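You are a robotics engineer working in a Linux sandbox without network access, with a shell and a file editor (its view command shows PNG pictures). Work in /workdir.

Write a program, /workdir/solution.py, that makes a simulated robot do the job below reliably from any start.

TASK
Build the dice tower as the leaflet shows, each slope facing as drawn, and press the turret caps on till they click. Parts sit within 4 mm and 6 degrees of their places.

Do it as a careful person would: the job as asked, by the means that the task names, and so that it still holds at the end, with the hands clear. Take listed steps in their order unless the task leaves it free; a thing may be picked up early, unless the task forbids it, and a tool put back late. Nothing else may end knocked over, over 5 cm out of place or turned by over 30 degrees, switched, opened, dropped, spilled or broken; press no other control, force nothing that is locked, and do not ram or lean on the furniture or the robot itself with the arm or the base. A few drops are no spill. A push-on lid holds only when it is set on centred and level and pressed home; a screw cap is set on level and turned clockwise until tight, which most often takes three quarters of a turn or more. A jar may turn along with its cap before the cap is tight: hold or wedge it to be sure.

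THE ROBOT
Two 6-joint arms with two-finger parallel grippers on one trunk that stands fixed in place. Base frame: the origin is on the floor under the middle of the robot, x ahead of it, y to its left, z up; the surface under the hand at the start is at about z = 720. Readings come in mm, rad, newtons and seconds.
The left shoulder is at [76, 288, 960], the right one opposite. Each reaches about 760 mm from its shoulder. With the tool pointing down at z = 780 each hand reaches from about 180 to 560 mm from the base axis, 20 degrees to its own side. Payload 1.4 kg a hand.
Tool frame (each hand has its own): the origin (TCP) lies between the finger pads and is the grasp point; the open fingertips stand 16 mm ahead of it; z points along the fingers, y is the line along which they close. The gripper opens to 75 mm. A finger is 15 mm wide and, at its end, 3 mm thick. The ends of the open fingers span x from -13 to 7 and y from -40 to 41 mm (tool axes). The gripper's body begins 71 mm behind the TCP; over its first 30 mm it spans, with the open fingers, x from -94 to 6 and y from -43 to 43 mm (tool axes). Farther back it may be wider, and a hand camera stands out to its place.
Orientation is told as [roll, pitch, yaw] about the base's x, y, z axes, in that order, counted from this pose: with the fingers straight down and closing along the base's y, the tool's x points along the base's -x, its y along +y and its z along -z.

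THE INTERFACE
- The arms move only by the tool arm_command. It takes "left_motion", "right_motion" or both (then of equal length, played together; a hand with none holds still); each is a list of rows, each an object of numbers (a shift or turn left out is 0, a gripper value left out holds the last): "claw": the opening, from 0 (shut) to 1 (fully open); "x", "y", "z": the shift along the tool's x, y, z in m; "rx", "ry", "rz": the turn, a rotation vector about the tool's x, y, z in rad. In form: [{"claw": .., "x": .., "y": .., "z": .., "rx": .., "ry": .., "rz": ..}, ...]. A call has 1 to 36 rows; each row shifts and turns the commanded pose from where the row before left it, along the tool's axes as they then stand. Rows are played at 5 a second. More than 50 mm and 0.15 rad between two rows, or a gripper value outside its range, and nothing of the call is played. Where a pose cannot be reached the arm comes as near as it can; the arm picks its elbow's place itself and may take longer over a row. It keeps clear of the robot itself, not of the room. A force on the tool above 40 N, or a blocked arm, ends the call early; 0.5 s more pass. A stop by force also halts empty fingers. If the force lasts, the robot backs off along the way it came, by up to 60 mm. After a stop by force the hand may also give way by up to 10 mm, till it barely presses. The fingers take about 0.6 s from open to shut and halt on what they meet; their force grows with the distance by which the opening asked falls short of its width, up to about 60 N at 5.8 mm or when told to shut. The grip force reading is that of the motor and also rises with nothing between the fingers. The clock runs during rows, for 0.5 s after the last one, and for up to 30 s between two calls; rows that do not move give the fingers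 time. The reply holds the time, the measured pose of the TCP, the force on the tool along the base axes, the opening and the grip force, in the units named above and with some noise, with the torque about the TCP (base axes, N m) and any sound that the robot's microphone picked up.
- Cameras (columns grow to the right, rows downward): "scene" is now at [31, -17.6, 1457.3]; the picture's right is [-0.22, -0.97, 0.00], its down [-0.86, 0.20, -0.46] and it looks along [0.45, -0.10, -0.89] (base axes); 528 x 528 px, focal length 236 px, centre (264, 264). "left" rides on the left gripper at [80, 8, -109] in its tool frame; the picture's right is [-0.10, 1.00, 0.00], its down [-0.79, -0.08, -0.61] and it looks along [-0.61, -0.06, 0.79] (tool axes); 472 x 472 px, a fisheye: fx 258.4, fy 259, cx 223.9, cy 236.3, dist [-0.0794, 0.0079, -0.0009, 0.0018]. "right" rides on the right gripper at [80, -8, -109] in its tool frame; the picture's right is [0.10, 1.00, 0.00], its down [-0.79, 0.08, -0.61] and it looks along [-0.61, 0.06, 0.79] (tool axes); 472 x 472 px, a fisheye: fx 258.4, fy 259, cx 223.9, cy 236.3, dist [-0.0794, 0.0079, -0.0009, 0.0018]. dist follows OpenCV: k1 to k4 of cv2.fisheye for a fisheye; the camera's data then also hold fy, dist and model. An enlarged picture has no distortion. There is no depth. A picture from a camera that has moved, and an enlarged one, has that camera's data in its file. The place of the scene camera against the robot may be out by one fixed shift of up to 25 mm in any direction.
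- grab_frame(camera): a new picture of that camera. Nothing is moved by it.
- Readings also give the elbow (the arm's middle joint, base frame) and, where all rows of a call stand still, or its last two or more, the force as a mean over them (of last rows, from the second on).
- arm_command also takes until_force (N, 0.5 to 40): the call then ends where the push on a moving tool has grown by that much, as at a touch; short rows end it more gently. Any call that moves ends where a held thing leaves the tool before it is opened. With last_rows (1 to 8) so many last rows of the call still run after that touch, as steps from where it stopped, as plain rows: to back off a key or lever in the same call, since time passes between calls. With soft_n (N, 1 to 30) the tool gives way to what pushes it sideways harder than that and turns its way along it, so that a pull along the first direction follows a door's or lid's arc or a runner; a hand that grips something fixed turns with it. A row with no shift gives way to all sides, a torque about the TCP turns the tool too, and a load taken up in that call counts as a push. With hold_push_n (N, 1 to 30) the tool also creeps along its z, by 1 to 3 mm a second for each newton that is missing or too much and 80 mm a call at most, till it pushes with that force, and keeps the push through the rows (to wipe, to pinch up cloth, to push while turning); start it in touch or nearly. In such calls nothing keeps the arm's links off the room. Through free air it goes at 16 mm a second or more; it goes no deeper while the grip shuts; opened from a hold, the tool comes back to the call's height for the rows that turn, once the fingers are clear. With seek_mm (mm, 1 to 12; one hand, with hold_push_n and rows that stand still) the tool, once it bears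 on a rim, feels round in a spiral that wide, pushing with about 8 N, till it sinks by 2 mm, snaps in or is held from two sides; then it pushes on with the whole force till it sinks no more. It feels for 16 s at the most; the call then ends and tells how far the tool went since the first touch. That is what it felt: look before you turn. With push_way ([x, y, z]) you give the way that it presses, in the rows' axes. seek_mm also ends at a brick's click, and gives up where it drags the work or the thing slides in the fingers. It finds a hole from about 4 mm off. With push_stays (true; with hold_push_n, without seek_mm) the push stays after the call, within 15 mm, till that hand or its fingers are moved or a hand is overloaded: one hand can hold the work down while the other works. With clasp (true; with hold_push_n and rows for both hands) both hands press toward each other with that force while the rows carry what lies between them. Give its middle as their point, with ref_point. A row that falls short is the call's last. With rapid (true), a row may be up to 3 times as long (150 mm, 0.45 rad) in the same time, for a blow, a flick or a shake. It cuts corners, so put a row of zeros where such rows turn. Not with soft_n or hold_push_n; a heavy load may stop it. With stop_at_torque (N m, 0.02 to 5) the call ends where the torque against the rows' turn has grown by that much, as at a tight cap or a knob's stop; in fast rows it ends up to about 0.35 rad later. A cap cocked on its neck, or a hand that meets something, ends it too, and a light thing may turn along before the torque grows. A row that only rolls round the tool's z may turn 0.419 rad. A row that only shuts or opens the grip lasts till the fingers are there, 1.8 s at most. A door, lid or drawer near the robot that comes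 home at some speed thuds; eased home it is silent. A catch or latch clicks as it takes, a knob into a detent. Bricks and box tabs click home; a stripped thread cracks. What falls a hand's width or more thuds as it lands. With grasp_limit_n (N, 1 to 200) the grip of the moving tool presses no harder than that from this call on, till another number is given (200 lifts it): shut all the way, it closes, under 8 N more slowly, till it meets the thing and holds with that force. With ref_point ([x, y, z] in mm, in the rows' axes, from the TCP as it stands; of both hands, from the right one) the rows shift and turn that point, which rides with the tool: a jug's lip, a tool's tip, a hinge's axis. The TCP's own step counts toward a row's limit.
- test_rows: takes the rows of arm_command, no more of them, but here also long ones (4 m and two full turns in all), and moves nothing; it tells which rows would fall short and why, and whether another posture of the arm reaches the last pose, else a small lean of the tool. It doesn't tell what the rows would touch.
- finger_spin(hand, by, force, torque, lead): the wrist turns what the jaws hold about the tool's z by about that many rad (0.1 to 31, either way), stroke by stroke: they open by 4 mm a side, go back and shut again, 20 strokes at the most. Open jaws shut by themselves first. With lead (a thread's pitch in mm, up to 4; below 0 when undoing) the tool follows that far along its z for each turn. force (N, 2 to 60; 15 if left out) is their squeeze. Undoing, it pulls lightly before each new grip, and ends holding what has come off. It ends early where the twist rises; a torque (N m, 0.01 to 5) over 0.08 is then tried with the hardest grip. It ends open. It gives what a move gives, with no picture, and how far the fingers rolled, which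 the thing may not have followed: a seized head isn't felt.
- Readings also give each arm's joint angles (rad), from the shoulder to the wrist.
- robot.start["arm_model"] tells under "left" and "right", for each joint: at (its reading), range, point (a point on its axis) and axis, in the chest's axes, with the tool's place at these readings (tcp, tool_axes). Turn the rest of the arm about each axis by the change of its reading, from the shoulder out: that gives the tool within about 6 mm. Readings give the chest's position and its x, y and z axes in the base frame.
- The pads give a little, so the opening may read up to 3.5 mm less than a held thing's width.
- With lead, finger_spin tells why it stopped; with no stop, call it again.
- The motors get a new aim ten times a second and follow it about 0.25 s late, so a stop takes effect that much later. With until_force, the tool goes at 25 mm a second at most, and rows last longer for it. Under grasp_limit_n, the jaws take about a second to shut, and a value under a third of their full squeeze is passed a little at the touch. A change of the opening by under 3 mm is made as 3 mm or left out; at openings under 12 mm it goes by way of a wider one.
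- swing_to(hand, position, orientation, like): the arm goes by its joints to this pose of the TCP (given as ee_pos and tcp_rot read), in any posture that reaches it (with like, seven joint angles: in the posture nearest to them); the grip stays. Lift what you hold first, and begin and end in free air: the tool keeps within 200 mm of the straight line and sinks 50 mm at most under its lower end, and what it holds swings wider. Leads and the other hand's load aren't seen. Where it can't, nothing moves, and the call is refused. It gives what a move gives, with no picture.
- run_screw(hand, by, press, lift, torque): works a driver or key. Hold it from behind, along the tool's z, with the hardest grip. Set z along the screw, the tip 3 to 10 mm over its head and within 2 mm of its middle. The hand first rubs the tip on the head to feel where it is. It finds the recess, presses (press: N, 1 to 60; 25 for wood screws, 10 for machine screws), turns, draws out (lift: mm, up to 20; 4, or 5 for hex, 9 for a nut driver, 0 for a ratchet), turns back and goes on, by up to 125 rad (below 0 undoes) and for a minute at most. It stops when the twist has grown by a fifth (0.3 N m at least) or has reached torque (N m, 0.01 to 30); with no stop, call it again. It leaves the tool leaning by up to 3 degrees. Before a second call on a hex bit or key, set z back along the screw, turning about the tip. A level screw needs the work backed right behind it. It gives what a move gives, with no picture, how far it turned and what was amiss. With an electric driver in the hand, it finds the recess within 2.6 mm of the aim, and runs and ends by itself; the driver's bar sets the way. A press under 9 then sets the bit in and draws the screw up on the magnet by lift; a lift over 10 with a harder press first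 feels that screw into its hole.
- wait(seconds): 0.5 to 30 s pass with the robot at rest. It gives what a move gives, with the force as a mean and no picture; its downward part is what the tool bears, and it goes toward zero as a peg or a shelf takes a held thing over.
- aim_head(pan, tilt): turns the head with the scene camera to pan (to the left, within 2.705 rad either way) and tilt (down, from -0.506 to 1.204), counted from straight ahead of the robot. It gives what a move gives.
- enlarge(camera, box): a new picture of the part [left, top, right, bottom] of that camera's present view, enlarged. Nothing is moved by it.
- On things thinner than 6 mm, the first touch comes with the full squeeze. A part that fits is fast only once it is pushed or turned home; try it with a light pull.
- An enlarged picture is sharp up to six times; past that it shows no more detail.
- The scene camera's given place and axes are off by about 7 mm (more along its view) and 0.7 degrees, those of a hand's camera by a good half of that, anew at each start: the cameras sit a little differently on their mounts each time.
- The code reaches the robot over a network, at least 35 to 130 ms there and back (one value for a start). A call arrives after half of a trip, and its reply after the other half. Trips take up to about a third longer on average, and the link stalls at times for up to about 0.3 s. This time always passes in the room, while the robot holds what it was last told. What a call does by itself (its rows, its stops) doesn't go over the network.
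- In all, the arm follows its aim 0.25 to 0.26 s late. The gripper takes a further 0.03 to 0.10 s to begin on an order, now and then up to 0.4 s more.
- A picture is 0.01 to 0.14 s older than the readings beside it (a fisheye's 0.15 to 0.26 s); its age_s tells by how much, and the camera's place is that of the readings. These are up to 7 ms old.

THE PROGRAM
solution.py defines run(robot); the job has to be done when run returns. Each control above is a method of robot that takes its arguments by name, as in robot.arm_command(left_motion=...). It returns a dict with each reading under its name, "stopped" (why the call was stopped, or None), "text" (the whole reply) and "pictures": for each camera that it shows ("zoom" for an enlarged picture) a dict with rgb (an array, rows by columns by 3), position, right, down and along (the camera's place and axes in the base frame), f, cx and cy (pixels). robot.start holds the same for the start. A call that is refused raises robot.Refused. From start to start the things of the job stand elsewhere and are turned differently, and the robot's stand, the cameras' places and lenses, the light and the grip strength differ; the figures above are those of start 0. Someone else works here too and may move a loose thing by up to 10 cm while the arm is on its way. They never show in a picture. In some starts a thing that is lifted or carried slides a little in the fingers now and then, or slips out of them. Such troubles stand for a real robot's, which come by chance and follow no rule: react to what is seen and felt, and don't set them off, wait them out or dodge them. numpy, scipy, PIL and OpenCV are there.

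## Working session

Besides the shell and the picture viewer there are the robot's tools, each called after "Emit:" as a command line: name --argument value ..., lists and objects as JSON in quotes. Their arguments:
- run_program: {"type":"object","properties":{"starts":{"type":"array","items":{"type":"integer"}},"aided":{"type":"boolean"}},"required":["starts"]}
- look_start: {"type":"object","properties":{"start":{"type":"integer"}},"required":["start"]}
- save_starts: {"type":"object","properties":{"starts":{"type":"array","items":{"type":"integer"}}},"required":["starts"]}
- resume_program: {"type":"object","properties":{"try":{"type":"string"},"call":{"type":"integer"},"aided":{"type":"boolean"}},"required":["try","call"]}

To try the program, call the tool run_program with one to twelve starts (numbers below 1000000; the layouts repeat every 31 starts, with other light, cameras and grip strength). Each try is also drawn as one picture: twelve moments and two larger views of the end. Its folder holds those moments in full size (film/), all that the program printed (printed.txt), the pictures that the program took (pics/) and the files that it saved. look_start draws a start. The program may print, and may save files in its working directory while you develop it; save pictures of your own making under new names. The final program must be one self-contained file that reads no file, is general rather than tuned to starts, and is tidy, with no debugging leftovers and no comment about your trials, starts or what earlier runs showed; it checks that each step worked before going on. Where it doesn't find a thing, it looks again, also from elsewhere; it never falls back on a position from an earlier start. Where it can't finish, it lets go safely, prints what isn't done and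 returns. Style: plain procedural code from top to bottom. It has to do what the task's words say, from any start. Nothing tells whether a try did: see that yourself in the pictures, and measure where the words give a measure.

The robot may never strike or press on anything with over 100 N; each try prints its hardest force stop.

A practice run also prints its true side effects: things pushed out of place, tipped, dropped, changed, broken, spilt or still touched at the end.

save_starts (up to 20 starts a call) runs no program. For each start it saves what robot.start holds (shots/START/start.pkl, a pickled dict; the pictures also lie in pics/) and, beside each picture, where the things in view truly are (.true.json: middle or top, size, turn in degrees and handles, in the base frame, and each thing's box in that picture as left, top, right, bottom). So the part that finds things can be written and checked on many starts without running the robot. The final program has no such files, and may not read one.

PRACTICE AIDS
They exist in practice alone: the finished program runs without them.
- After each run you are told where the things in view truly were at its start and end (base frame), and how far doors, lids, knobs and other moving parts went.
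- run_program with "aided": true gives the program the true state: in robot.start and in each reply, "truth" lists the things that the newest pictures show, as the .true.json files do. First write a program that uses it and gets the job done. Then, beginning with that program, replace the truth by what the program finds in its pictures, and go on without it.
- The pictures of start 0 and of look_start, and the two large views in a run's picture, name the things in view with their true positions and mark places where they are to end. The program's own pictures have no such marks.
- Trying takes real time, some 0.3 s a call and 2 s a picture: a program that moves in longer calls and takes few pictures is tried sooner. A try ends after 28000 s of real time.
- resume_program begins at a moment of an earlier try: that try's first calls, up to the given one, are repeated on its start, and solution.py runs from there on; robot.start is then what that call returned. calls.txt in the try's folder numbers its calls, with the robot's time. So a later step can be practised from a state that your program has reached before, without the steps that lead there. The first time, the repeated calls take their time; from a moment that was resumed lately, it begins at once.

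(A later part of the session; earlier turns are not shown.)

```bash
cd /workdir; wc -l src/*.py; cat src/0_head.py src/1_parts.py
```

```text
   96 src/0_head.py
  212 src/1_parts.py
  211 src/2_vision.py
  269 src/3_find.py
  214 src/4_arm.py
  139 src/5_room.py
  119 src/6_look.py
  152 src/7_plan.py
  139 src/8_track.py
  364 src/9_job.py
 1915 total
"""Builds the dice tower of the leaflet.

Every part is found by fitting its edge model to the pictures. The base is set down where both
arms reach it well. Each part is then taken, lined up over its place under the eyes of both hand
cameras, lowered and checked. Lengths are in mm, angles in rad, and poses are 4 x 4 matrices.
"""
from itertools import product

import cv2
import numpy as np
from scipy.optimize import least_squares
from scipy.spatial import ConvexHull
from scipy.spatial.transform import Rotation

TABLE = 720.0
BOARD = 8.0
X, Y, Z = 0, 1, 2
UP = np.array([0.0, 0.0, 1.0])
SIGNS = (-1, 1)


class Record:
    """A plain set of named values."""

    def __init__(self, **values):
        self.__dict__.update(values)


class Trouble(Exception):
    """A step did not work as it should."""


class Replan(Exception):
    """A part lies otherwise than the plan assumed."""


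world = Record()


# ---------------------------------------------------------------- poses

def shift(x=0.0, y=0.0, z=0.0):
    T = np.eye(4)
    T[:3, 3] = x, y, z
    return T


def turn(axis, angle):
    """A turn about one axis; an array of angles gives an array of poses."""
    T = np.tile(np.eye(4), np.shape(angle) + (1, 1))
    i, j = (axis + 1) % 3, (axis + 2) % 3
    T[..., i, i] = T[..., j, j] = np.cos(angle)
    T[..., j, i] = np.sin(angle)
    T[..., i, j] = -np.sin(angle)
    return T


def inverse(T):
    out = T.copy()
    out[..., :3, :3] = np.swapaxes(T[..., :3, :3], -1, -2)
    out[..., :3, 3] = -np.einsum("...ij,...j->...i", out[..., :3, :3], T[..., :3, 3])
    return out


def moved(T, points):
    points = np.asarray(points, float)
    if points.ndim == 1:
        return T[..., :3, :3] @ points + T[..., :3, 3]
    return points @ np.swapaxes(T[..., :3, :3], -1, -2) + T[..., None, :3, 3]


def from_step(step):
    """The pose of six numbers: a shift and a rotation vector."""
    T = shift(*step[:3])
    T[:3, :3] = Rotation.from_rotvec(step[3:]).as_matrix()
    return T


def to_step(T):
    return np.r_[T[:3, 3], Rotation.from_matrix(T[:3, :3]).as_rotvec()]


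def length(v):
    return np.linalg.norm(v, axis=-1)


def unit(v):
    return v / (length(v)[..., None] + 1e-12)


def heading(T):
    return np.arctan2(T[1, 0], T[0, 0])


def spins(count, axis=Z):
    return turn(axis, np.arange(count) * 2 * np.pi / count)


# ---------------------------------------------------------------- models of the parts

def solid(points, paint=None):
    """A convex piece: its planes, its edges with the normals on both sides, and spots on its faces."""
    points = np.array(points, float)
    hull = ConvexHull(points)
    normals = hull.equations[:, :3]
    lines = [(points[corners[k - 1]], points[corners[k - 2]], normals[i], normals[j])
             for i, (corners, near) in enumerate(zip(hull.simplices, hull.neighbors))
             for k, j in enumerate(near) if j > i and normals[i] @ normals[j] < 0.9999]
    planes = hull.equations[np.unique(hull.equations.round(4) + 0.0, axis=0, return_index=True)[1]]
    corners = points[hull.simplices]
    areas = length(np.cross(corners[:, 1] - corners[:, 0], corners[:, 2] - corners[:, 0]))
    dice = np.random.default_rng(0)
    faces = dice.choice(len(areas), min(int(hull.area / 16) + 1, 12000), p=areas / areas.sum())
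    spots = np.einsum("ni,nij->nj", dice.dirichlet((1, 1, 1), len(faces)), corners[faces])
    return Record(planes=planes, points=points, lines=lines, spots=spots, normals=normals[faces], paint=paint,
                  volume=hull.volume)


def block(xs, ys, zs, paint=None):
    return solid(list(product(xs, ys, zs)), paint)


def prism(profile, ys, paint):
    return solid([(x, y, z) for x, z in profile for y in ys], paint)


def rod(x, y, profile, paint=None):
    return solid([(x + r * np.cos(a), y + r * np.sin(a), z)
                  for r, z in profile for a in np.arange(24) * np.pi / 12], paint)


def outline(points, side=1):
    """The rim of a hole or patch in a level face that looks up (side 1) or down (-1)."""
    points = np.array(points, float)
    return Record(planes=None, lines=[(a, b, side * UP, side * UP) for a, b in zip(points, np.roll(points, -1, 0))])


def square(x, y, z, half, side=1):
    return outline([(x + a * half, y + b * half, z) for a, b in ((-1, -1), (1, -1), (1, 1), (-1, 1))], side)


def circle(x, y, z, radius, side=1):
    return outline([(x + radius * np.cos(a), y + radius * np.sin(a), z) for a in np.arange(16) * np.pi / 8], side)


def inside(solids, points):
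    hit = np.zeros(len(points), bool)
    for piece in solids:
        hit |= (points @ piece.planes[:, :3].T + piece.planes[:, 3]).max(1) < 0
    return hit


def model(pieces, spacing=2.0):
    """Joins pieces: points along the edges that show, spots on the outer faces, and boxes to keep clear of."""
    solids = [piece for piece in pieces if piece.planes is not None]
    rows = []
    for piece in pieces:
        for a, b, left, right in piece.lines:
            count = max(1, round(length(b - a) / spacing))
            rows += [np.r_[a + (b - a) * (k + 0.5) / count, unit(b - a), left, right] for k in range(count)]
    edges, along, left, right = np.split(np.array(rows), 4, axis=1)
    bend = (left * right).sum(1)
    filled = sum(inside(solids, edges + 0.1 * (i * left + j * right)) for i, j in ((1, 1), (1, -1), (-1, 1)))
    keep = (bend > 0.9999) | (filled % 2 == 0) | (bend > 0.3) & ~inside(solids, edges + 0.1 * (left + right))
    spots = np.vstack([piece.spots for piece in solids])
    normals = np.vstack([piece.normals for piece in solids])
    paints = np.concatenate([[piece.paint] * len(piece.spots) for piece in solids])
    outer = np.random.default_rng(0).permutation(np.flatnonzero(~inside(solids, spots + 0.1 * normals)))
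    corners, volumes = np.vstack([piece.points for piece in solids]), [piece.volume for piece in solids]
    return Record(solids=solids, edges=edges[keep], along=along[keep], left=left[keep], right=right[keep],
                  smooth=((bend > 0.8) & (bend < 0.9999))[keep],
                  spots=spots[outer], normals=normals[outer], paints=paints[outer],
                  corners=corners, middle=(corners.min(0) + corners.max(0)) / 2,
                  radius=length(np.ptp(corners, axis=0)) / 2, volume=sum(volumes),
                  balance=np.average([piece.points.mean(0) for piece in solids], 0, volumes),
                  boxes=np.array([(piece.points.min(0), piece.points.max(0)) for piece in solids]))


def base_pieces():
    pieces = [block((-62, 62), (-62, 62), (3, 23), "brown"), block((62, 170), (-52, 52), (3, 9.4), "felt"),
              block((170, 186), (-52, 52), (3, 9), "brown"), block((-50, 174), (-50, 50), (0, 3), "brown")]
    pieces[-1].lines = []
    for s in SIGNS:
        pieces += [block((62, 170.7), (s * 52, s * 62), (3, 29.8), "brown"),
                   block((170.7, 178), (s * 57.5, s * 62), (3, 29.8), "brown"),
                   block((178, 186), (s * 52, s * 62), (3, 29.8), "brown"),
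                   rod(0, s * 23.5, [(3, 23), (3, 143), (1.5, 145)], "dowel"),
                   square(45, s * 45, 23, 9.3), square(-45, s * 45, 23, 9.3)]
    return pieces


def slope_model(paint, profile):
    pieces = [prism(profile, (-18, 18), "pale")]
    for s in SIGNS:
        pieces += [block((-33, 33), (s * 18, s * 29), (0, 44), paint),
                   circle(0, s * 23.5, 44, 3.65), circle(0, s * 23.5, 0, 3.65, -1)]
    return model(pieces)


def post_model():
    pieces = [block((-9, 9), (-9, 9), (0, 14), "wood"), block((-4.5, 4.5), (-4.5, 4.5), (14, 150), "wood"),
              rod(0, 0, [(4, 150), (4, 168.5), (2.3, 171)], "wood")]
    for a, b in product(SIGNS, SIGNS):
        pieces.append(solid([(a * x, b * y, z) for z, *sides in ((14, 2.55, 9), (147, 2.55, 9), (150, 3.55, 8.3))
                             for x in sides for y in sides], "wood"))
    return model(pieces)


def plate_model(paint, half, thick, height, foot=(3, 6), head=(3, 6), notch=(0, 0)):
    """An upright plate with cut corners and perhaps a notch in its lower edge."""
    side = [(half - foot[0], 0), (half, foot[1]), (half, height - head[1]), (half - head[0], height)]
    ys = (-thick / 2, thick / 2)
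    if not notch[0]:
        return model([prism([(s * x, z) for s in SIGNS for x, z in side], ys, paint)])
    legs = [prism([(s * x, z) for x, z in side + [(notch[0], height), (notch[0], 0)]], ys, paint) for s in SIGNS]
    return model(legs + [block((-notch[0], notch[0]), ys, (notch[1], height), paint)])


def crown_model():
    pieces = [square(a * 45, b * 45, z, 4.8, side) for a, b in product(SIGNS, SIGNS) for z, side in ((10, 1), (0, -1))]
    for s in SIGNS:
        pieces += [block((-58, 58), (s * 30, s * 58), (0, 10), "grey"), block((s * 30, s * 58), (-30, 30), (0, 10), "grey"),
                   block((-16, 16), (s * 46, s * 58), (10, 26), "grey"), block((s * 46, s * 58), (-16, 16), (10, 26), "grey")]
    return model(pieces)


def cap_model():
    return model([rod(0, 0, [(11, 0), (11, 13), (1.3, 30.5)], "blue"), circle(0, 0, 0, 4.1, -1)], 1.5)


def rack_model(stock):
    pieces = [block((-40, 240), (-120, 120), (0, BOARD), "board"), block((-20, 20), (-102.5, 102.5), (BOARD, 22), "board")]
    return model(pieces + [solid(moved(pose, piece.points), piece.paint)
                           for kind, pose in stock for piece in KINDS[kind].model.solids], 5.0)


def finger_model(side):
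    """In the tool's frame, with the fingers shut. Only the edges of its tapered end are looked for."""
    sections = [(16, -5.3, 0, 2.8), (4, -16.6, 0, 5), (-8, -27.4, 0.7, 7), (-22, -39.8, 1.5, 12.1),
                (-38, -55.3, 2.7, 19.4), (-52, -72, 3.5, 26), (-71, -94, 3.5, 24)]
    rings = [[(x, side * y, z) for x in (back, 5.6) for y in (inner, outer)] for z, back, inner, outer in sections]
    pieces = [solid(a + b) for a, b in zip(rings, rings[1:])]
    for piece in pieces[4:]:
        piece.lines = []
    return model(pieces)


def hand_model():
    return model([block((-94, 6), (-45, 45), (-101, -71)), block((-78, -10), (-34, 34), (-200, -101)),
                  block((-10, 82), (-16, 16), (-150, -125)), block((82, 108), (-24, 24), (-142, -111))], 50)


def kind_of(shape, paint=None, folds=1, rests=(), lookalikes=(), rise=55, berth=0):
    """folds: how many turns about its z look the same; rests: how it may lie other than upright; lookalikes: turns
    about its middle that leave its outline much the same; rise: how far the hand has to go up to be clear of it;
    berth: the further room that an arm has to leave around it."""
    about = shift(*shape.middle)
    return Record(model=shape, paint=paint, folds=folds, rests=[np.eye(4), *rests], rise=rise, berth=berth,
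                  lookalikes=[about @ flip @ inverse(about) for flip in lookalikes])


OVER, BACKWARD, FLAT, PRONE = turn(X, np.pi), turn(Z, np.pi), turn(X, np.pi / 2), turn(Y, np.pi / 2)
TUMBLED, FLIPS = [OVER, FLAT, inverse(FLAT), PRONE, inverse(PRONE)], [BACKWARD, OVER, BACKWARD @ OVER]
KINDS = dict(
    base=kind_of(model(base_pieces(), 3.0), "brown"),
    ramp=kind_of(slope_model("green", [(-33, 0), (-33, 36), (33, 1), (33, 0)]), "green", 1, TUMBLED, FLIPS),
    chute=kind_of(slope_model("orange", [(-33, 43.5), (8, 20), (5.5, 15.7), (-33, 37.8)]), "orange", 1, TUMBLED, FLIPS),
    post=kind_of(post_model(), "wood", 4, [PRONE], [OVER], 85),
    wall=kind_of(plate_model("brick", 40, 4, 133), "brick", 2, [FLAT]),
    window=kind_of(plate_model("glass", 40, 4, 133), "glass", 2, [FLAT]),
    gate=kind_of(plate_model("red", 40, 4, 133, notch=(24, 36)), "red", 2, [FLAT], [OVER]),
    crown=kind_of(crown_model(), "grey", 4, [OVER]),
    cap=kind_of(cap_model(), "blue", 12, [PRONE, turn(Y, 2.08)]),
    fence=kind_of(plate_model("yellow", 56.5, 6, 34, (3, 4), (3, 4)), "yellow", 2, [FLAT]))

PANELS = ("wall", "window", "gate")
STOCK = ([("post", shift(0, y, BOARD)) for y in (82.5, 27.5, -27.5, -82.5)]
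         + [("wall", shift(180, y, BOARD)) for y in (82.5, 27.5, -27.5, -82.5)]
         + [("fence", shift(65, 42.5, BOARD) @ turn(Z, np.pi / 2))])
KINDS.update(rack=kind_of(rack_model([]), "board"), full_rack=kind_of(rack_model(STOCK), "board"),
             leaflet=kind_of(model([block((0, 160), (-200, 200), (0, 250))], 50)),
             mast=kind_of(model([block((-60, 70), (-50, 50), (0, 800))], 50), berth=25),
             clutter=kind_of(model([block((180, 900), (-700, 700), (0, 160))], 200)),
             hand=kind_of(hand_model(), berth=25),
             finger_a=kind_of(finger_model(-1), berth=25), finger_b=kind_of(finger_model(1), berth=25),
             limb=kind_of(model([block((-45, 45), (-45, 45), (-30, 280))], 50), berth=25))


def step_of(kind, seat, entries, span, within, guides=(), aside=(0, 0), lean=1.0):
    """seat: the part's pose on the base; entries: the heights over it at which it meets what guides it; span: half
    the width of that fit; within: how exactly it has to meet; guides: the corners whose posts it fits on or between."""
    return Record(kind=kind, seat=seat, entries=entries, span=span, within=within, guides=guides, aside=aside, lean=lean)


# The leaflet's steps. The base's x runs from the tower to the tray, and an unturned slope falls along it.
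CORNERS = ((45, 45), (-45, 45), (45, -45), (-45, -45))
CROSSWISE = turn(Z, np.pi / 2)
STEPS = [step_of("ramp", shift(0, 0, 23), [122], 24, 0.7),
         step_of("chute", shift(0, 0, 67) @ BACKWARD, [78], 24, 0.7),
         step_of("chute", shift(0, 0, 111), [34], 24, 0.7),
         *[step_of("post", shift(x, y, 8), [15], 12, 0.35, aside=(x / 2, y / 2)) for x, y in CORNERS],
         step_of("wall", shift(0, 45, 23), [156, 135], 40, 0.6, CORNERS[:2]),
         step_of("wall", shift(-45, 0, 23) @ CROSSWISE, [156, 135], 40, 0.6, CORNERS[1::2]),
         step_of("window", shift(0, -45, 23), [156, 135], 40, 0.6, CORNERS[2:]),
         step_of("gate", shift(45, 0, 23) @ CROSSWISE, [156, 135], 40, 0.6, CORNERS[::2]),
         step_of("crown", shift(0, 0, 158), [21], 55, 0.75, CORNERS),
         *[step_of("cap", shift(x, y, 168), [11], 0, 0.55, [(x, y)], lean=0.3) for x, y in CORNERS],
         step_of("fence", shift(174.3, 0, 9) @ CROSSWISE, [21], 55, 0.5)]
```

```bash
cd /workdir; cat src/2_vision.py src/3_find.py
```

```text
# ---------------------------------------------------------------- fitting models to pictures

def link(pose, mm=0.0, degrees=0.0):
    """A pose that a fit may change, with its doubt along and about its own axes."""
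    return Record(pose=pose.copy(), doubt=np.r_[np.ones(3) * mm, np.radians(np.ones(3) * degrees)])


def hinge(pose, point, mm, degrees):
    """A chain for a pose that is in doubt about a given point, in the axes that the pose is given in."""
    return [link(shift(*point), mm, degrees), link(shift(*-np.asarray(point)) @ pose)]


def chained(chain):
    T = np.eye(4)
    for part in chain:
        T = T @ part.pose
    return T


def body(shape, chain):
    return Record(model=shape, chain=chain)


def camera_pose(picture):
    u, _, v = np.linalg.svd(np.array([picture["right"], picture["down"], picture["along"]]).T)
    T = shift(*picture["position"])
    T[:3, :3] = u @ v
    return T


def as_view(picture, chain):
    light = cv2.GaussianBlur(picture["rgb"].astype(np.float32) ** 1.5 / 16, (0, 0), 0.7)
    return Record(rgb=picture["rgb"], light=light, chain=chain, far=None, f=picture["f"],
                  centre=np.array([picture["cx"], picture["cy"]]) - 0.5, size=np.array(light.shape[1::-1]))


def pixels(view, points):
    """Where points, given in the camera's frame, lie in an enlarged picture."""
    return view.centre + view.f * points[..., :2] / np.maximum(points[..., 2:], 1e-3)


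def hidden(solids, eyes, points):
    """Which of the points have one of the solids between them and the eye. A solid around the eye doesn't count."""
    hit = np.zeros(len(points), bool)
    reach, ray = length(eyes - points), unit(eyes - points)
    for piece in solids:
        middle = piece.points.mean(0)
        radius = length(piece.points - middle).max()
        ahead = ((middle - points) * ray).sum(1)
        i = np.flatnonzero(~hit & (length(middle - points) ** 2 - ahead ** 2 < radius ** 2) & (ahead > -radius))
        if len(i):
            rate = ray[i] @ piece.planes[:, :3].T
            t = -(points[i] @ piece.planes[:, :3].T + piece.planes[:, 3] + 0.15) / np.where(np.abs(rate) < 1e-9, 1e-9, rate)
            enter, leave = np.where(rate <= -1e-9, t, 0).max(1), np.where(rate > -1e-9, t, 1e9).min(1)
            hit[i] = (np.maximum(enter, 0) < leave) & (leave < reach[i])
    return hit


def facing_edges(shape, eyes):
    ray = unit(eyes[..., None, :] - shape.edges)
    left, right = (ray * shape.left).sum(-1), (ray * shape.right).sum(-1)
    across = np.abs((ray * shape.along).sum(-1)) < 0.985
    return np.where(shape.smooth, left * right < 0, np.maximum(left, right) > 0.02) & across


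def in_sight(view, thing, points, i, screens):
    """Those of the thing's points, numbered i, that lie in the picture with nothing in front of them."""
    pose, camera = chained(thing.chain), chained(view.chain)
    u = pixels(view, moved(inverse(camera) @ pose, points[i]))
    i = i[((u > 4) & (u < view.size - 5)).all(1)]
    for screen in screens:
        if len(i):
            into = inverse(chained(screen.chain))
            i = i[~hidden(screen.model.solids, moved(into, camera[:3, 3]), moved(into @ pose, points[i]))]
    return i


def seen_edges(view, thing, screens):
    eye = moved(inverse(chained(thing.chain)), chained(view.chain)[:3, 3])
    return in_sight(view, thing, thing.model.edges, np.flatnonzero(facing_edges(thing.model, eye)), screens)


def trace(view, thing, i):
    """Edge points in the picture: pixels, normals, places before the camera, and pixels along the normal per mm."""
    into = inverse(chained(view.chain)) @ chained(thing.chain)
    places = moved(into, thing.model.edges[i])
    u = pixels(view, places)
    slope = np.stack([pixels(view, places + 0.01 * axis) - u for axis in np.eye(3)], -1) * 100
    way = unit(np.einsum("nij,nj->ni", slope, thing.model.along[i] @ into[:3, :3].T))
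    normal = np.c_[-way[:, 1], way[:, 0]]
    return u, normal, places, np.einsum("nij,ni->nj", slope, normal)


def nearest_edge(view, u, normal, reach):
    """How many pixels along its normal each point is from a step in colour, and how strong that is."""
    offsets = np.arange(-2 * reach - 1, 2 * reach + 2) * 0.5
    strip = 0
    for aside in (-1.5, 0, 1.5):
        p = ((u + aside * normal[:, ::-1] * (1, -1))[:, None] + normal[:, None] * offsets[:, None]).astype(np.float32)
        strip = strip + cv2.remap(view.light, p[..., 0], p[..., 1], cv2.INTER_LINEAR, borderMode=cv2.BORDER_REPLICATE)
    step = length((strip[:, 2:] - strip[:, :-2]) / (strip.mean(1, keepdims=True) + 60))
    peak = (step[:, 1:-1] >= step[:, :-2]) & (step[:, 1:-1] > step[:, 2:])
    k = np.argmax(peak * np.sqrt(np.minimum(step[:, 1:-1], 0.25)) * np.exp(-(offsets[2:-2] / reach) ** 2), axis=1)
    row = np.arange(len(u))
    a, b, c = step[row, k], step[row, k + 1], step[row, k + 2]
    return offsets[k + 2] + 0.25 * np.clip((a - c) / np.minimum(a - 2 * b + c, -1e-6), -1, 1), b * peak[row, k]


def fit(views, bodies, screens=(), reaches=(6, 4, 3, 3, 2, 2)):
    """Moves all links in doubt till model edges lie on picture edges, and notes on each body how well they do."""
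    chains = [item.chain for item in [*views, *bodies]]
    links = list({id(part): part for chain in chains for part in chain if part.doubt.any()}.values())
    column = {id(part): 6 * k for k, part in enumerate(links)}
    first = [inverse(part.pose) for part in links]
    prior = np.concatenate([1 / np.maximum(part.doubt, 1e-5) ** 2 for part in links])
    for thing in bodies:
        thing.agree, thing.count = 0.0, 0
    for number, reach in enumerate(reaches):
        if number in (0, len(reaches) // 2):
            pairs = [(view, k, seen_edges(view, thing, [*bodies, *screens])) for view in views for k, thing in enumerate(bodies)]
        found = []
        for view, k, i in pairs:
            if len(i):
                u, normal, places, gain = trace(view, bodies[k], i)
                camera = chained(view.chain)
                places, gain, rows = moved(camera, places), gain @ camera[:3, :3].T, np.zeros((len(i), len(prior)))
                for sign, chain in ((1, bodies[k].chain), (-1, view.chain)):
                    for depth, part in enumerate(chain):
                        if id(part) in column:
                            frame = chained(chain[:depth + 1])
                            local, at = gain @ frame[:3, :3], column[id(part)]
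                            rows[:, at:at + 6] += sign * np.c_[local, np.cross(moved(inverse(frame), places), local)]
                found.append((rows, *nearest_edge(view, u, normal, reach), np.full(len(i), k)))
        if not found:
            return
        rows, miss, strength, owner = map(np.concatenate, zip(*found))
        used = np.concatenate([to_step(before @ part.pose) for before, part in zip(first, links)])
        change = np.zeros(len(prior))
        for width in (0.6, 0.35, 0.25):
            weight = np.clip((strength - 0.015) / 0.08, 0, 1) / (1 + ((miss - rows @ change) / (width * reach)) ** 2) ** 2
            change = np.linalg.solve(rows.T @ (rows * weight[:, None]) + np.diag(prior), rows.T @ (weight * miss) - prior * used)
        for part in links:
            part.pose = part.pose @ from_step(change[column[id(part)]:][:6])
    good = (np.abs(miss - rows @ change) < 0.9) & (strength > 0.03)
    for k, thing in enumerate(bodies):
        thing.count = (owner == k).sum()
        thing.agree = good[owner == k].sum() / max(thing.count, 1)


def edge_distances(view):
    """For each of eight directions, how far (in quarter pixels) every pixel is from an edge that runs that way."""
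    if view.far is None:
        level = cv2.GaussianBlur(np.log(view.light + 20), (0, 0), 0.7)
        gx, gy = cv2.Sobel(level, cv2.CV_32F, 1, 0), cv2.Sobel(level, cv2.CV_32F, 0, 1)
        xx, xy, yy = (np.einsum("ijk,ijk->ij", a, b) for a, b in ((gx, gx), (gx, gy), (gy, gy)))
        way, size = 0.5 * np.arctan2(2 * xy, xx - yy), 125 * np.sqrt(xx + yy)
        edge = cv2.Canny((size * np.cos(way)).astype(np.int16), (size * np.sin(way)).astype(np.int16), 25, 45, L2gradient=True)
        rows, columns = np.nonzero(edge)
        view.far = np.empty((8, *edge.shape), np.uint8)
        for k in range(8):
            near, free = np.cos(2 * way[rows, columns] - k * np.pi / 4) > 0.8, np.ones_like(edge)
            free[rows[near], columns[near]] = 0
            view.far[k] = np.minimum(cv2.distanceTransform(free, cv2.DIST_L2, 3) * 4, 255)
    return view.far


def direction_number(normal):
    return np.round(np.arctan2(normal[..., 1], normal[..., 0]) * 8 / np.pi).astype(int) % 8


def edge_worth(width):
    return (1 / (1 + (np.arange(256) / 4 / width) ** 2)).astype(np.float32)


def search(views, bodies, loose, screens=(), count=3000):
    """Moves one link, anywhere within its doubt, to where the most model edges lie near picture edges."""
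    dice, found = np.random.default_rng(0), []
    for (number, view), thing in product(enumerate(views), bodies):
        on_body, on_view = ([part is loose for part in item.chain] for item in (thing, view))
        i = seen_edges(view, thing, [*bodies, *screens]) if any(on_body) != any(on_view) else []
        if len(i):
            sign, chain = (1, thing.chain[:on_body.index(True) + 1]) if any(on_body) else (-1, view.chain[:on_view.index(True) + 1])
            u, normal, places, _ = trace(view, thing, i)
            into = inverse(chained(view.chain)) @ chained(chain)
            local = moved(inverse(into), places)
            motions = [*np.eye(3), *(np.cross(axis, local) for axis in np.eye(3))]
            slope = np.stack([pixels(view, moved(into, local + sign * 1e-4 * motion)) - u for motion in motions], -1) * 1e4
            found.append((u, slope * loose.doubt, direction_number(normal), np.full(len(i), number)))
    if not found:
        return
    u, slope, direction, owner = map(np.concatenate, zip(*found))
    some = dice.permutation(len(u))[:240]
    u, slope, direction, owner = u[some], slope[some], direction[some], owner[some]

    def score(trials, width):
        total = 0
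        for number, view in enumerate(views):
            i = owner == number
            p = (slope[i] @ trials.T + u[i, :, None] + 0.5).astype(np.int32).clip(0, view.size[:, None] - 1)
            total = total + edge_worth(width)[edge_distances(view)[direction[i, None], p[:, 1], p[:, 0]]].sum(0)
        return total / len(u) - 0.004 * (trials ** 2).sum(1)

    gain = np.einsum("nij,nik->jk", slope, slope) / len(u)
    trials = np.vstack([np.zeros(6), dice.normal(size=(count, 6))])
    for width in np.geomspace(max(np.sqrt(np.trace(gain)) / 5, 2), 1.2, 6):
        best = trials[np.argsort(-score(trials, width))[:count // 30]]
        jitter = np.linalg.cholesky(np.linalg.inv(gain / (0.6 * width) ** 2 + 6 * np.eye(6)))
        trials = np.vstack([best, np.repeat(best, 14, 0) + dice.normal(size=(14 * len(best), 6)) @ jitter.T])
    loose.pose = loose.pose @ from_step(trials[score(trials, 1.2).argmax()] * loose.doubt)


# ---------------------------------------------------------------- finding things on the table

# Redness, yellowness and log brightness of each paint, and how far the first two may stray.
PAINTS = dict(brown=(0.15, 0.10, -0.6, 0.05), felt=(-0.17, 0.18, -0.8, 0.05), dowel=(0.05, 0.10, 0.5, 0.04),
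              green=(-0.28, 0.29, -0.6, 0.08), pale=(0.02, 0.05, 0.3, 0.045), orange=(0.32, 0.18, -0.2, 0.06),
              wood=(0.22, 0.15, -0.6, 0.07), brick=(0.08, 0.13, 0.25, 0.04), red=(0.45, 0.06, -0.6, 0.07),
              glass=(-0.05, 0.02, 0.05, 0.05), grey=(-0.01, 0.01, -0.15, 0.035), yellow=(0.14, 0.30, -0.2, 0.06),
              blue=(-0.09, -0.24, -0.2, 0.09), table=(-0.01, 0.02, 0.0, 0.03), board=(0.09, 0.13, 0.3, 0.04),
              paper=(0.0, 0.01, 0.7, 0.03))
PAINT_NUMBER = {name: k for k, name in enumerate(PAINTS)}
UNSEEN = ("leaflet", "mast", "clutter")


def paint_likeness():
    """For each paint, how like it every one of 32 x 32 x 32 colours is."""
    r, g, b = (np.indices((32, 32, 32)).reshape(3, -1) * 8 + 9) / 94
    total = r + g + b
    return np.array([np.exp(-0.5 * (((r - g) / total - red) ** 2 + ((g - b) / total - yellow) ** 2) / stray ** 2
                            - 0.5 * ((np.log(total / 3) - bright) / 0.9) ** 2)
                     for red, yellow, bright, stray in PAINTS.values()], np.float32)


LIKENESS = paint_likeness()


def colour_numbers(rgb):
    levels = rgb.astype(np.uint16) >> 3
    return levels[..., 0] << 10 | levels[..., 1] << 5 | levels[..., 2]


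def likeness(view, points, paints):
    """How like the given paints the picture is where it shows these points of the room."""
    u = np.round(pixels(view, moved(inverse(chained(view.chain)), points))).astype(int).clip(0, view.size - 1)
    return LIKENESS[paints, colour_numbers(view.rgb[u[..., 1], u[..., 0]])]


def paint_numbers(names):
    return np.array([PAINT_NUMBER[name] for name in names], int)


def colour_match(views, thing, screens):
    """How well the faces of a fitted body have the colours that they should, from 0 to 1."""
    shape, pose, found = thing.model, chained(thing.chain), []
    for view in views:
        eye = moved(inverse(pose), chained(view.chain)[:3, 3])
        i = np.flatnonzero((unit(eye - shape.spots[:900]) * shape.normals[:900]).sum(1) > 0.15)
        i = in_sight(view, thing, shape.spots, i, [thing, *screens])
        found += list(likeness(view, moved(pose, shape.spots[i]), paint_numbers(shape.paints[i])))
    return np.mean(np.minimum(np.array(found) * 2, 1)) if found else 0.0


def map_table(view):
    """Notes the outlines of the table and of the boards on it, and where the leaflet stands."""
    grid = np.stack(np.meshgrid(np.arange(170, 900, 4), np.arange(-700, 700, 4), [TABLE + 4], indexing="ij"), -1)[:, :, 0]
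    u = np.round(pixels(view, moved(inverse(chained(view.chain)), grid))).astype(int).clip(0, view.size - 1)
    bright = view.rgb[u[..., 1], u[..., 0]].mean(-1)
    grey, wooden = (likeness(view, grid, PAINT_NUMBER[name]) for name in ("table", "board"))
    bright /= np.median(bright[grey > 0.3])

    def patches(mask, least):
        mask = cv2.morphologyEx(mask.astype(np.uint8), cv2.MORPH_OPEN, np.ones((3, 3), np.uint8))
        _, labels, stats, _ = cv2.connectedComponentsWithStats(mask, connectivity=4)
        return [grid[labels == k][:, :2].astype(np.float32) for k in np.flatnonzero(stats[:, 4] > least) if k]

    world.table = cv2.convexHull(np.vstack(patches((grey > 0.1) & (bright > 0.68) & (bright < 1.4), 800)))
    world.boards = [moved(rack.pose, list(product((-40, 240), (-120, 120), [0])))[:, :2] for rack in all_of("rack")]
    if world.boards:
        wooden_top = (wooden > 0.3) & (depth_inside(world.table, grid) > 0) & (depth_inside(world.boards[0], grid) < -90)
        world.boards += [cv2.boxPoints(cv2.minAreaRect(patch)) for patch in patches(wooden_top, 800)]
    paper = patches((bright > 1.4) & (likeness(view, grid, PAINT_NUMBER["paper"]) > 0.1) & (grid[..., 0] > 600), 300)
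    if paper:
        rim = cv2.convexHull(np.vstack(paper))[:, 0]
        sides = np.roll(rim, -1, 0) - rim
        k = sides[:, 1].argmin()
        pose = shift(*rim[k], TABLE) @ turn(Z, np.arctan2(sides[k, 0], -sides[k, 1]))
        local = moved(inverse(pose), np.c_[np.vstack(paper), np.zeros(sum(map(len, paper)))])
        foot = local[local[:, 0] < 30, 1]
        pose = pose @ shift(0, (foot.min() + foot.max()) / 2)
        world.things = [thing for thing in world.things if thing.kind != "leaflet"] + [new_thing("leaflet", pose)]


def new_thing(kind, pose):
    """step and seat: the step that has built a part in, and where it sits on the base; rise: how far it has to be
    lifted to be free; racked: whether it stands in the rack; sure: whether its pose is known well enough to take it;
    failures: the names of the arms that have had trouble with it."""
    return Record(kind=kind, pose=pose, step=None, seat=None, rise=KINDS[kind].rise, racked=False, sure=True, failures=[])


def all_of(kind):
    return [thing for thing in world.things if thing.kind == kind]


def depth_inside(polygon, points):
    """How far inside a convex outline the points are; outside it is below zero."""
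    sides = ConvexHull(polygon.reshape(-1, 2)).equations
    return -(points[..., :2] @ sides[:, :2].T + sides[:, 2]).max(-1)


def ground(points, inset=0):
    """The height of the table or board under the points, with the boards taken as smaller by an inset."""
    on_board = np.zeros(np.shape(points)[:-1], bool)
    for board in world.boards:
        on_board |= depth_inside(board, points) > inset
    return TABLE + BOARD * on_board


def resting(kind, rest):
    """The pose of a part that rests in this way with its middle over the origin. A rest's height leaves a gap under it."""
    shape = KINDS[kind].model
    x, y, _ = moved(rest, shape.middle)
    return shift(-x, -y, rest[2, 3] - moved(rest, shape.corners)[:, 2].min()) @ rest


def scan(view, kind, rest, places, step, screens):
    """Tries a resting part at each place with every heading; gives the best score and pose for each place."""
    shape, camera, lying = KINDS[kind].model, chained(view.chain), resting(kind, rest)
    folds = KINDS[kind].folds if abs(rest[2, 2]) > 0.99 else 1
    count = int(np.ceil(6 * length(moved(lying, shape.corners)[:, :2]).max() / step / folds))
    poses = turn(Z, np.arange(count) * 2 * np.pi / folds / count) @ lying
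    centre = places.mean(0)
    eyes = moved(inverse(shift(*centre) @ poses), camera[:3, 3])

    def template(points, facing, most):
        order = np.random.default_rng(0).permutation(len(points))
        i = order[np.argsort(~facing[:, order], axis=1, kind="stable")[:, :most]]
        room = moved(poses, points[i]) + centre
        clear = np.take_along_axis(facing, i, 1).ravel() & ~hidden(shape.solids, eyes.repeat(i.shape[1], 0), points[i].reshape(-1, 3))
        for screen in screens:
            into = inverse(chained(screen.chain))
            clear &= ~hidden(screen.model.solids, moved(into, camera[:3, 3]), moved(into, room.reshape(-1, 3)))
        clear = clear.reshape(i.shape)
        return i, moved(inverse(camera), room).astype(np.float32), (clear / np.maximum(clear.sum(1, keepdims=True), most / 3))

    def lookup(points, offsets):
        p = points[None] + offsets[:, None, None]
        scale = np.float32(view.f) / p[..., 2]
        return [(p[..., k] * scale + np.float32(view.centre[k] + 0.5)).astype(np.int32).clip(0, view.size[k] - 1) for k in (1, 0)]

    i, edges, edge_share = template(shape.edges, facing_edges(shape, eyes), 110)
    way = pixels(view, edges + shape.along[i] @ np.swapaxes(poses[:, :3, :3], 1, 2) @ camera[:3, :3]) - pixels(view, edges)
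    direction = direction_number(way[..., ::-1] * (-1, 1))
    facing = (unit(eyes[:, None] - shape.spots[:300]) * shape.normals[:300]).sum(-1) > 0.15
    j, spots, spot_share = template(shape.spots[:300], facing, 40)
    paints, worth = paint_numbers(shape.paints[:300])[j], edge_worth(0.45 * step * view.f / length(camera[:3, 3] - centre))
    scores = []
    for offsets in np.array_split(((places - centre) @ camera[:3, :3]).astype(np.float32), len(places) * count // 3000 + 1):
        row, column = lookup(edges, offsets)
        lines = (worth[edge_distances(view)[direction, row, column]] * edge_share).sum(-1)
        row, column = lookup(spots, offsets)
        colours = (np.minimum(2 * LIKENESS[paints, colour_numbers(view.rgb[row, column])], 1) * spot_share).sum(-1)
        scores.append(lines * (0.15 + colours))
    scores = np.vstack(scores)
    return scores.max(1), poses[scores.argmax(1)]


def candidates(view, kind, rest, places, step, screens, most):
    """The best separate poses for a resting part among those places that show its paint nearby."""
    shape, lying = KINDS[kind].model, resting(kind, rest)
    spots = moved(spins(4) @ lying, shape.spots[shape.paints == KINDS[kind].paint][:10]).reshape(-1, 3)
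    places = places[(likeness(view, places[:, None] + spots, PAINT_NUMBER[KINDS[kind].paint]) > 0.3).mean(1) > 0.2]
    cells, found = np.floor(places[:, :2] / 130), []
    for cell in np.unique(cells, axis=0):
        some = places[(cells == cell).all(1)]
        scores, poses = scan(view, kind, rest, some, step, screens)
        found += [(scores[k], shift(*some[k]) @ poses[k], some[k]) for k in np.argsort(-scores)[:60]]
    best = []
    for score, pose, place in sorted(found, key=lambda item: -item[0]):
        if len(best) < most and all(length(place - other) > 2.2 * step for _, _, other in best):
            best.append((score, pose, place))
    return [(score, pose) for score, pose, _ in best]


def untwisted(kind, pose, before):
    """The turn of a round part about its own axis cannot be seen, so it is left as it was before."""
    return pose @ turn(Z, -to_step(inverse(before) @ pose)[5]) if KINDS[kind].folds > 4 else pose


def refine(views, kind, pose, mm, degrees, screens=()):
    """Fits one part near a pose; gives the fitted pose, and how well its edges and its colours agree, from 0 to 1."""
    shape = KINDS[kind].model
    part = body(shape, hinge(pose, moved(pose, shape.middle), mm, degrees))
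    search(views, [part], part.chain[0], screens)
    fit(views, [part], screens, (4, 3, 2, 2))
    return untwisted(kind, chained(part.chain), pose), part.agree * min(part.count / 25, 1), colour_match(views, part, screens)


def overlap(kind, pose, things):
    """The share of a part that would lie within one of the things."""
    spots = moved(pose, KINDS[kind].model.spots[:150])
    return max([np.mean(box_distances(spots, thing.pose, KINDS[thing.kind].model.boxes) < 1.5) for thing in things], default=0)


def box_distances(points, pose, boxes):
    local = moved(inverse(pose), points)[..., None, :]
    beyond = np.maximum(boxes[:, 0] - local, local - boxes[:, 1])
    return (length(np.maximum(beyond, 0)) + np.minimum(beyond.max(-1), 0)).min(-1)


def as_screens(things):
    return [body(KINDS[thing.kind].model, [link(thing.pose)]) for thing in things if thing.kind not in UNSEEN]


def identify(views, kind, pose, mm, degrees, screens=(), colour_share=0.6, trust=0.0):
    """Like refine, but also tries the part turned in the ways that look much the same; gives a pose and its quality.

    Another turn has to be better by trust than the given one; with a trust of 1, none is tried.
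    """
    fits = [refine(views, kind, pose, mm, degrees, screens)]
    fits += [refine(views, kind, fits[0][0] @ flip, 1.5, 1.5, screens) for flip in KINDS[kind].lookalikes if trust < 1]
    fits = [(pose, edges * (1 - colour_share + colour_share * colours)) for pose, edges, colours in fits]
    return max(fits, key=lambda item: item[1] + 0.06 * (item[0][2, 2] > 0.9) + trust * (item is fits[0]))


def levelled(kind, pose, most=0.22):
    """The pose turned about the part's middle so that it lies as it would at rest, or None if that takes a wider turn."""
    if KINDS[kind].folds > 4:
        ups = [np.r_[unit(pose[2, :2]) * length(rest[2, :2]), rest[2, 2]] for rest in KINDS[kind].rests]
    else:
        ups = [(rest @ spin)[2, :3] for rest in KINDS[kind].rests for spin in spins(KINDS[kind].folds)]
    up = pose[:3, :3] @ max(ups, key=lambda up: up @ pose[2, :3])
    middle, axis = moved(pose, KINDS[kind].model.middle), np.cross(up, UP)
    righting = from_step(np.r_[0, 0, 0, unit(axis) * np.arcsin(min(length(axis), 1))])
    return shift(*middle) @ righting @ shift(*-middle) @ pose if up[2] > np.cos(most) else None


def settled(kind, pose, mm=10):
    """The pose at which a part rests on the table or on a board, if one is within so many mm of the given pose."""
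    level = levelled(kind, pose, min(mm / KINDS[kind].model.radius, 0.22))
    if level is None:
        return pose
    if KINDS[kind].folds > 4:
        level = level @ turn(Z, np.arctan2(level[2, 1], level[2, 0]))
    corners = moved(level, KINDS[kind].model.corners)
    drop = corners[:, 2].min() - ground(corners.mean(0))
    return shift(0, 0, -drop) @ level if abs(drop) < mm else pose


def find_parts(view, kind, wanted, rests, unsure=2.0, good=0.55):
    """Looks over the whole table for so many parts of a kind, besides the things that are known."""
    step = np.clip(KINDS[kind].model.radius / 14, 4, 9)
    places = np.stack(np.meshgrid(np.arange(160, 810, step), np.arange(-680, 680, step), [0.0]), -1).reshape(-1, 3)
    places[:, 2] = ground(places)
    local = moved(inverse(chained(view.chain)), places)
    pictured = (np.abs(pixels(view, local) / view.size - 0.5) < 0.5).all(1) & (local[:, 2] > 2 * KINDS[kind].model.radius)
    places = places[pictured & (depth_inside(world.table, places) > -15)]
    for leaflet in all_of("leaflet"):
        places = places[box_distances(places + UP, leaflet.pose, KINDS["leaflet"].model.boxes) > 0]
    screens, found = as_screens(world.things), []
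    tried = [item for rest in rests for item in candidates(view, kind, rest, places, step, screens, 3 * wanted + 2)]
    tried.sort(key=lambda item: -item[0])
    fitted = [identify([view], kind, pose, (0.55 * step, 0.55 * step, unsure), 3, screens)
              for score, pose in tried[:4 * wanted + min(2 * len(rests), 24)] if score > 0.5 * tried[0][0]]
    for pose, quality in sorted(fitted, key=lambda item: -item[1]):
        if len(found) < wanted and quality > good and overlap(kind, pose, world.things + world.mirages + found) < 0.25:
            found.append(new_thing(kind, pose))
    return found


def take_stock(view, rack):
    """Notes the parts that stand in the rack, and tells the panels apart by their colours."""
    for kind, place in STOCK:
        part, others = new_thing(kind, rack.pose @ place), [new_thing(k, rack.pose @ p) for k, p in STOCK if p is not place]
        if kind in PANELS:
            part.kind = max(PANELS, key=lambda panel: colour_match(
                [view], body(KINDS[panel].model, [link(part.pose)]), as_screens(others)))
        part.racked = True
        world.things.append(part)
```

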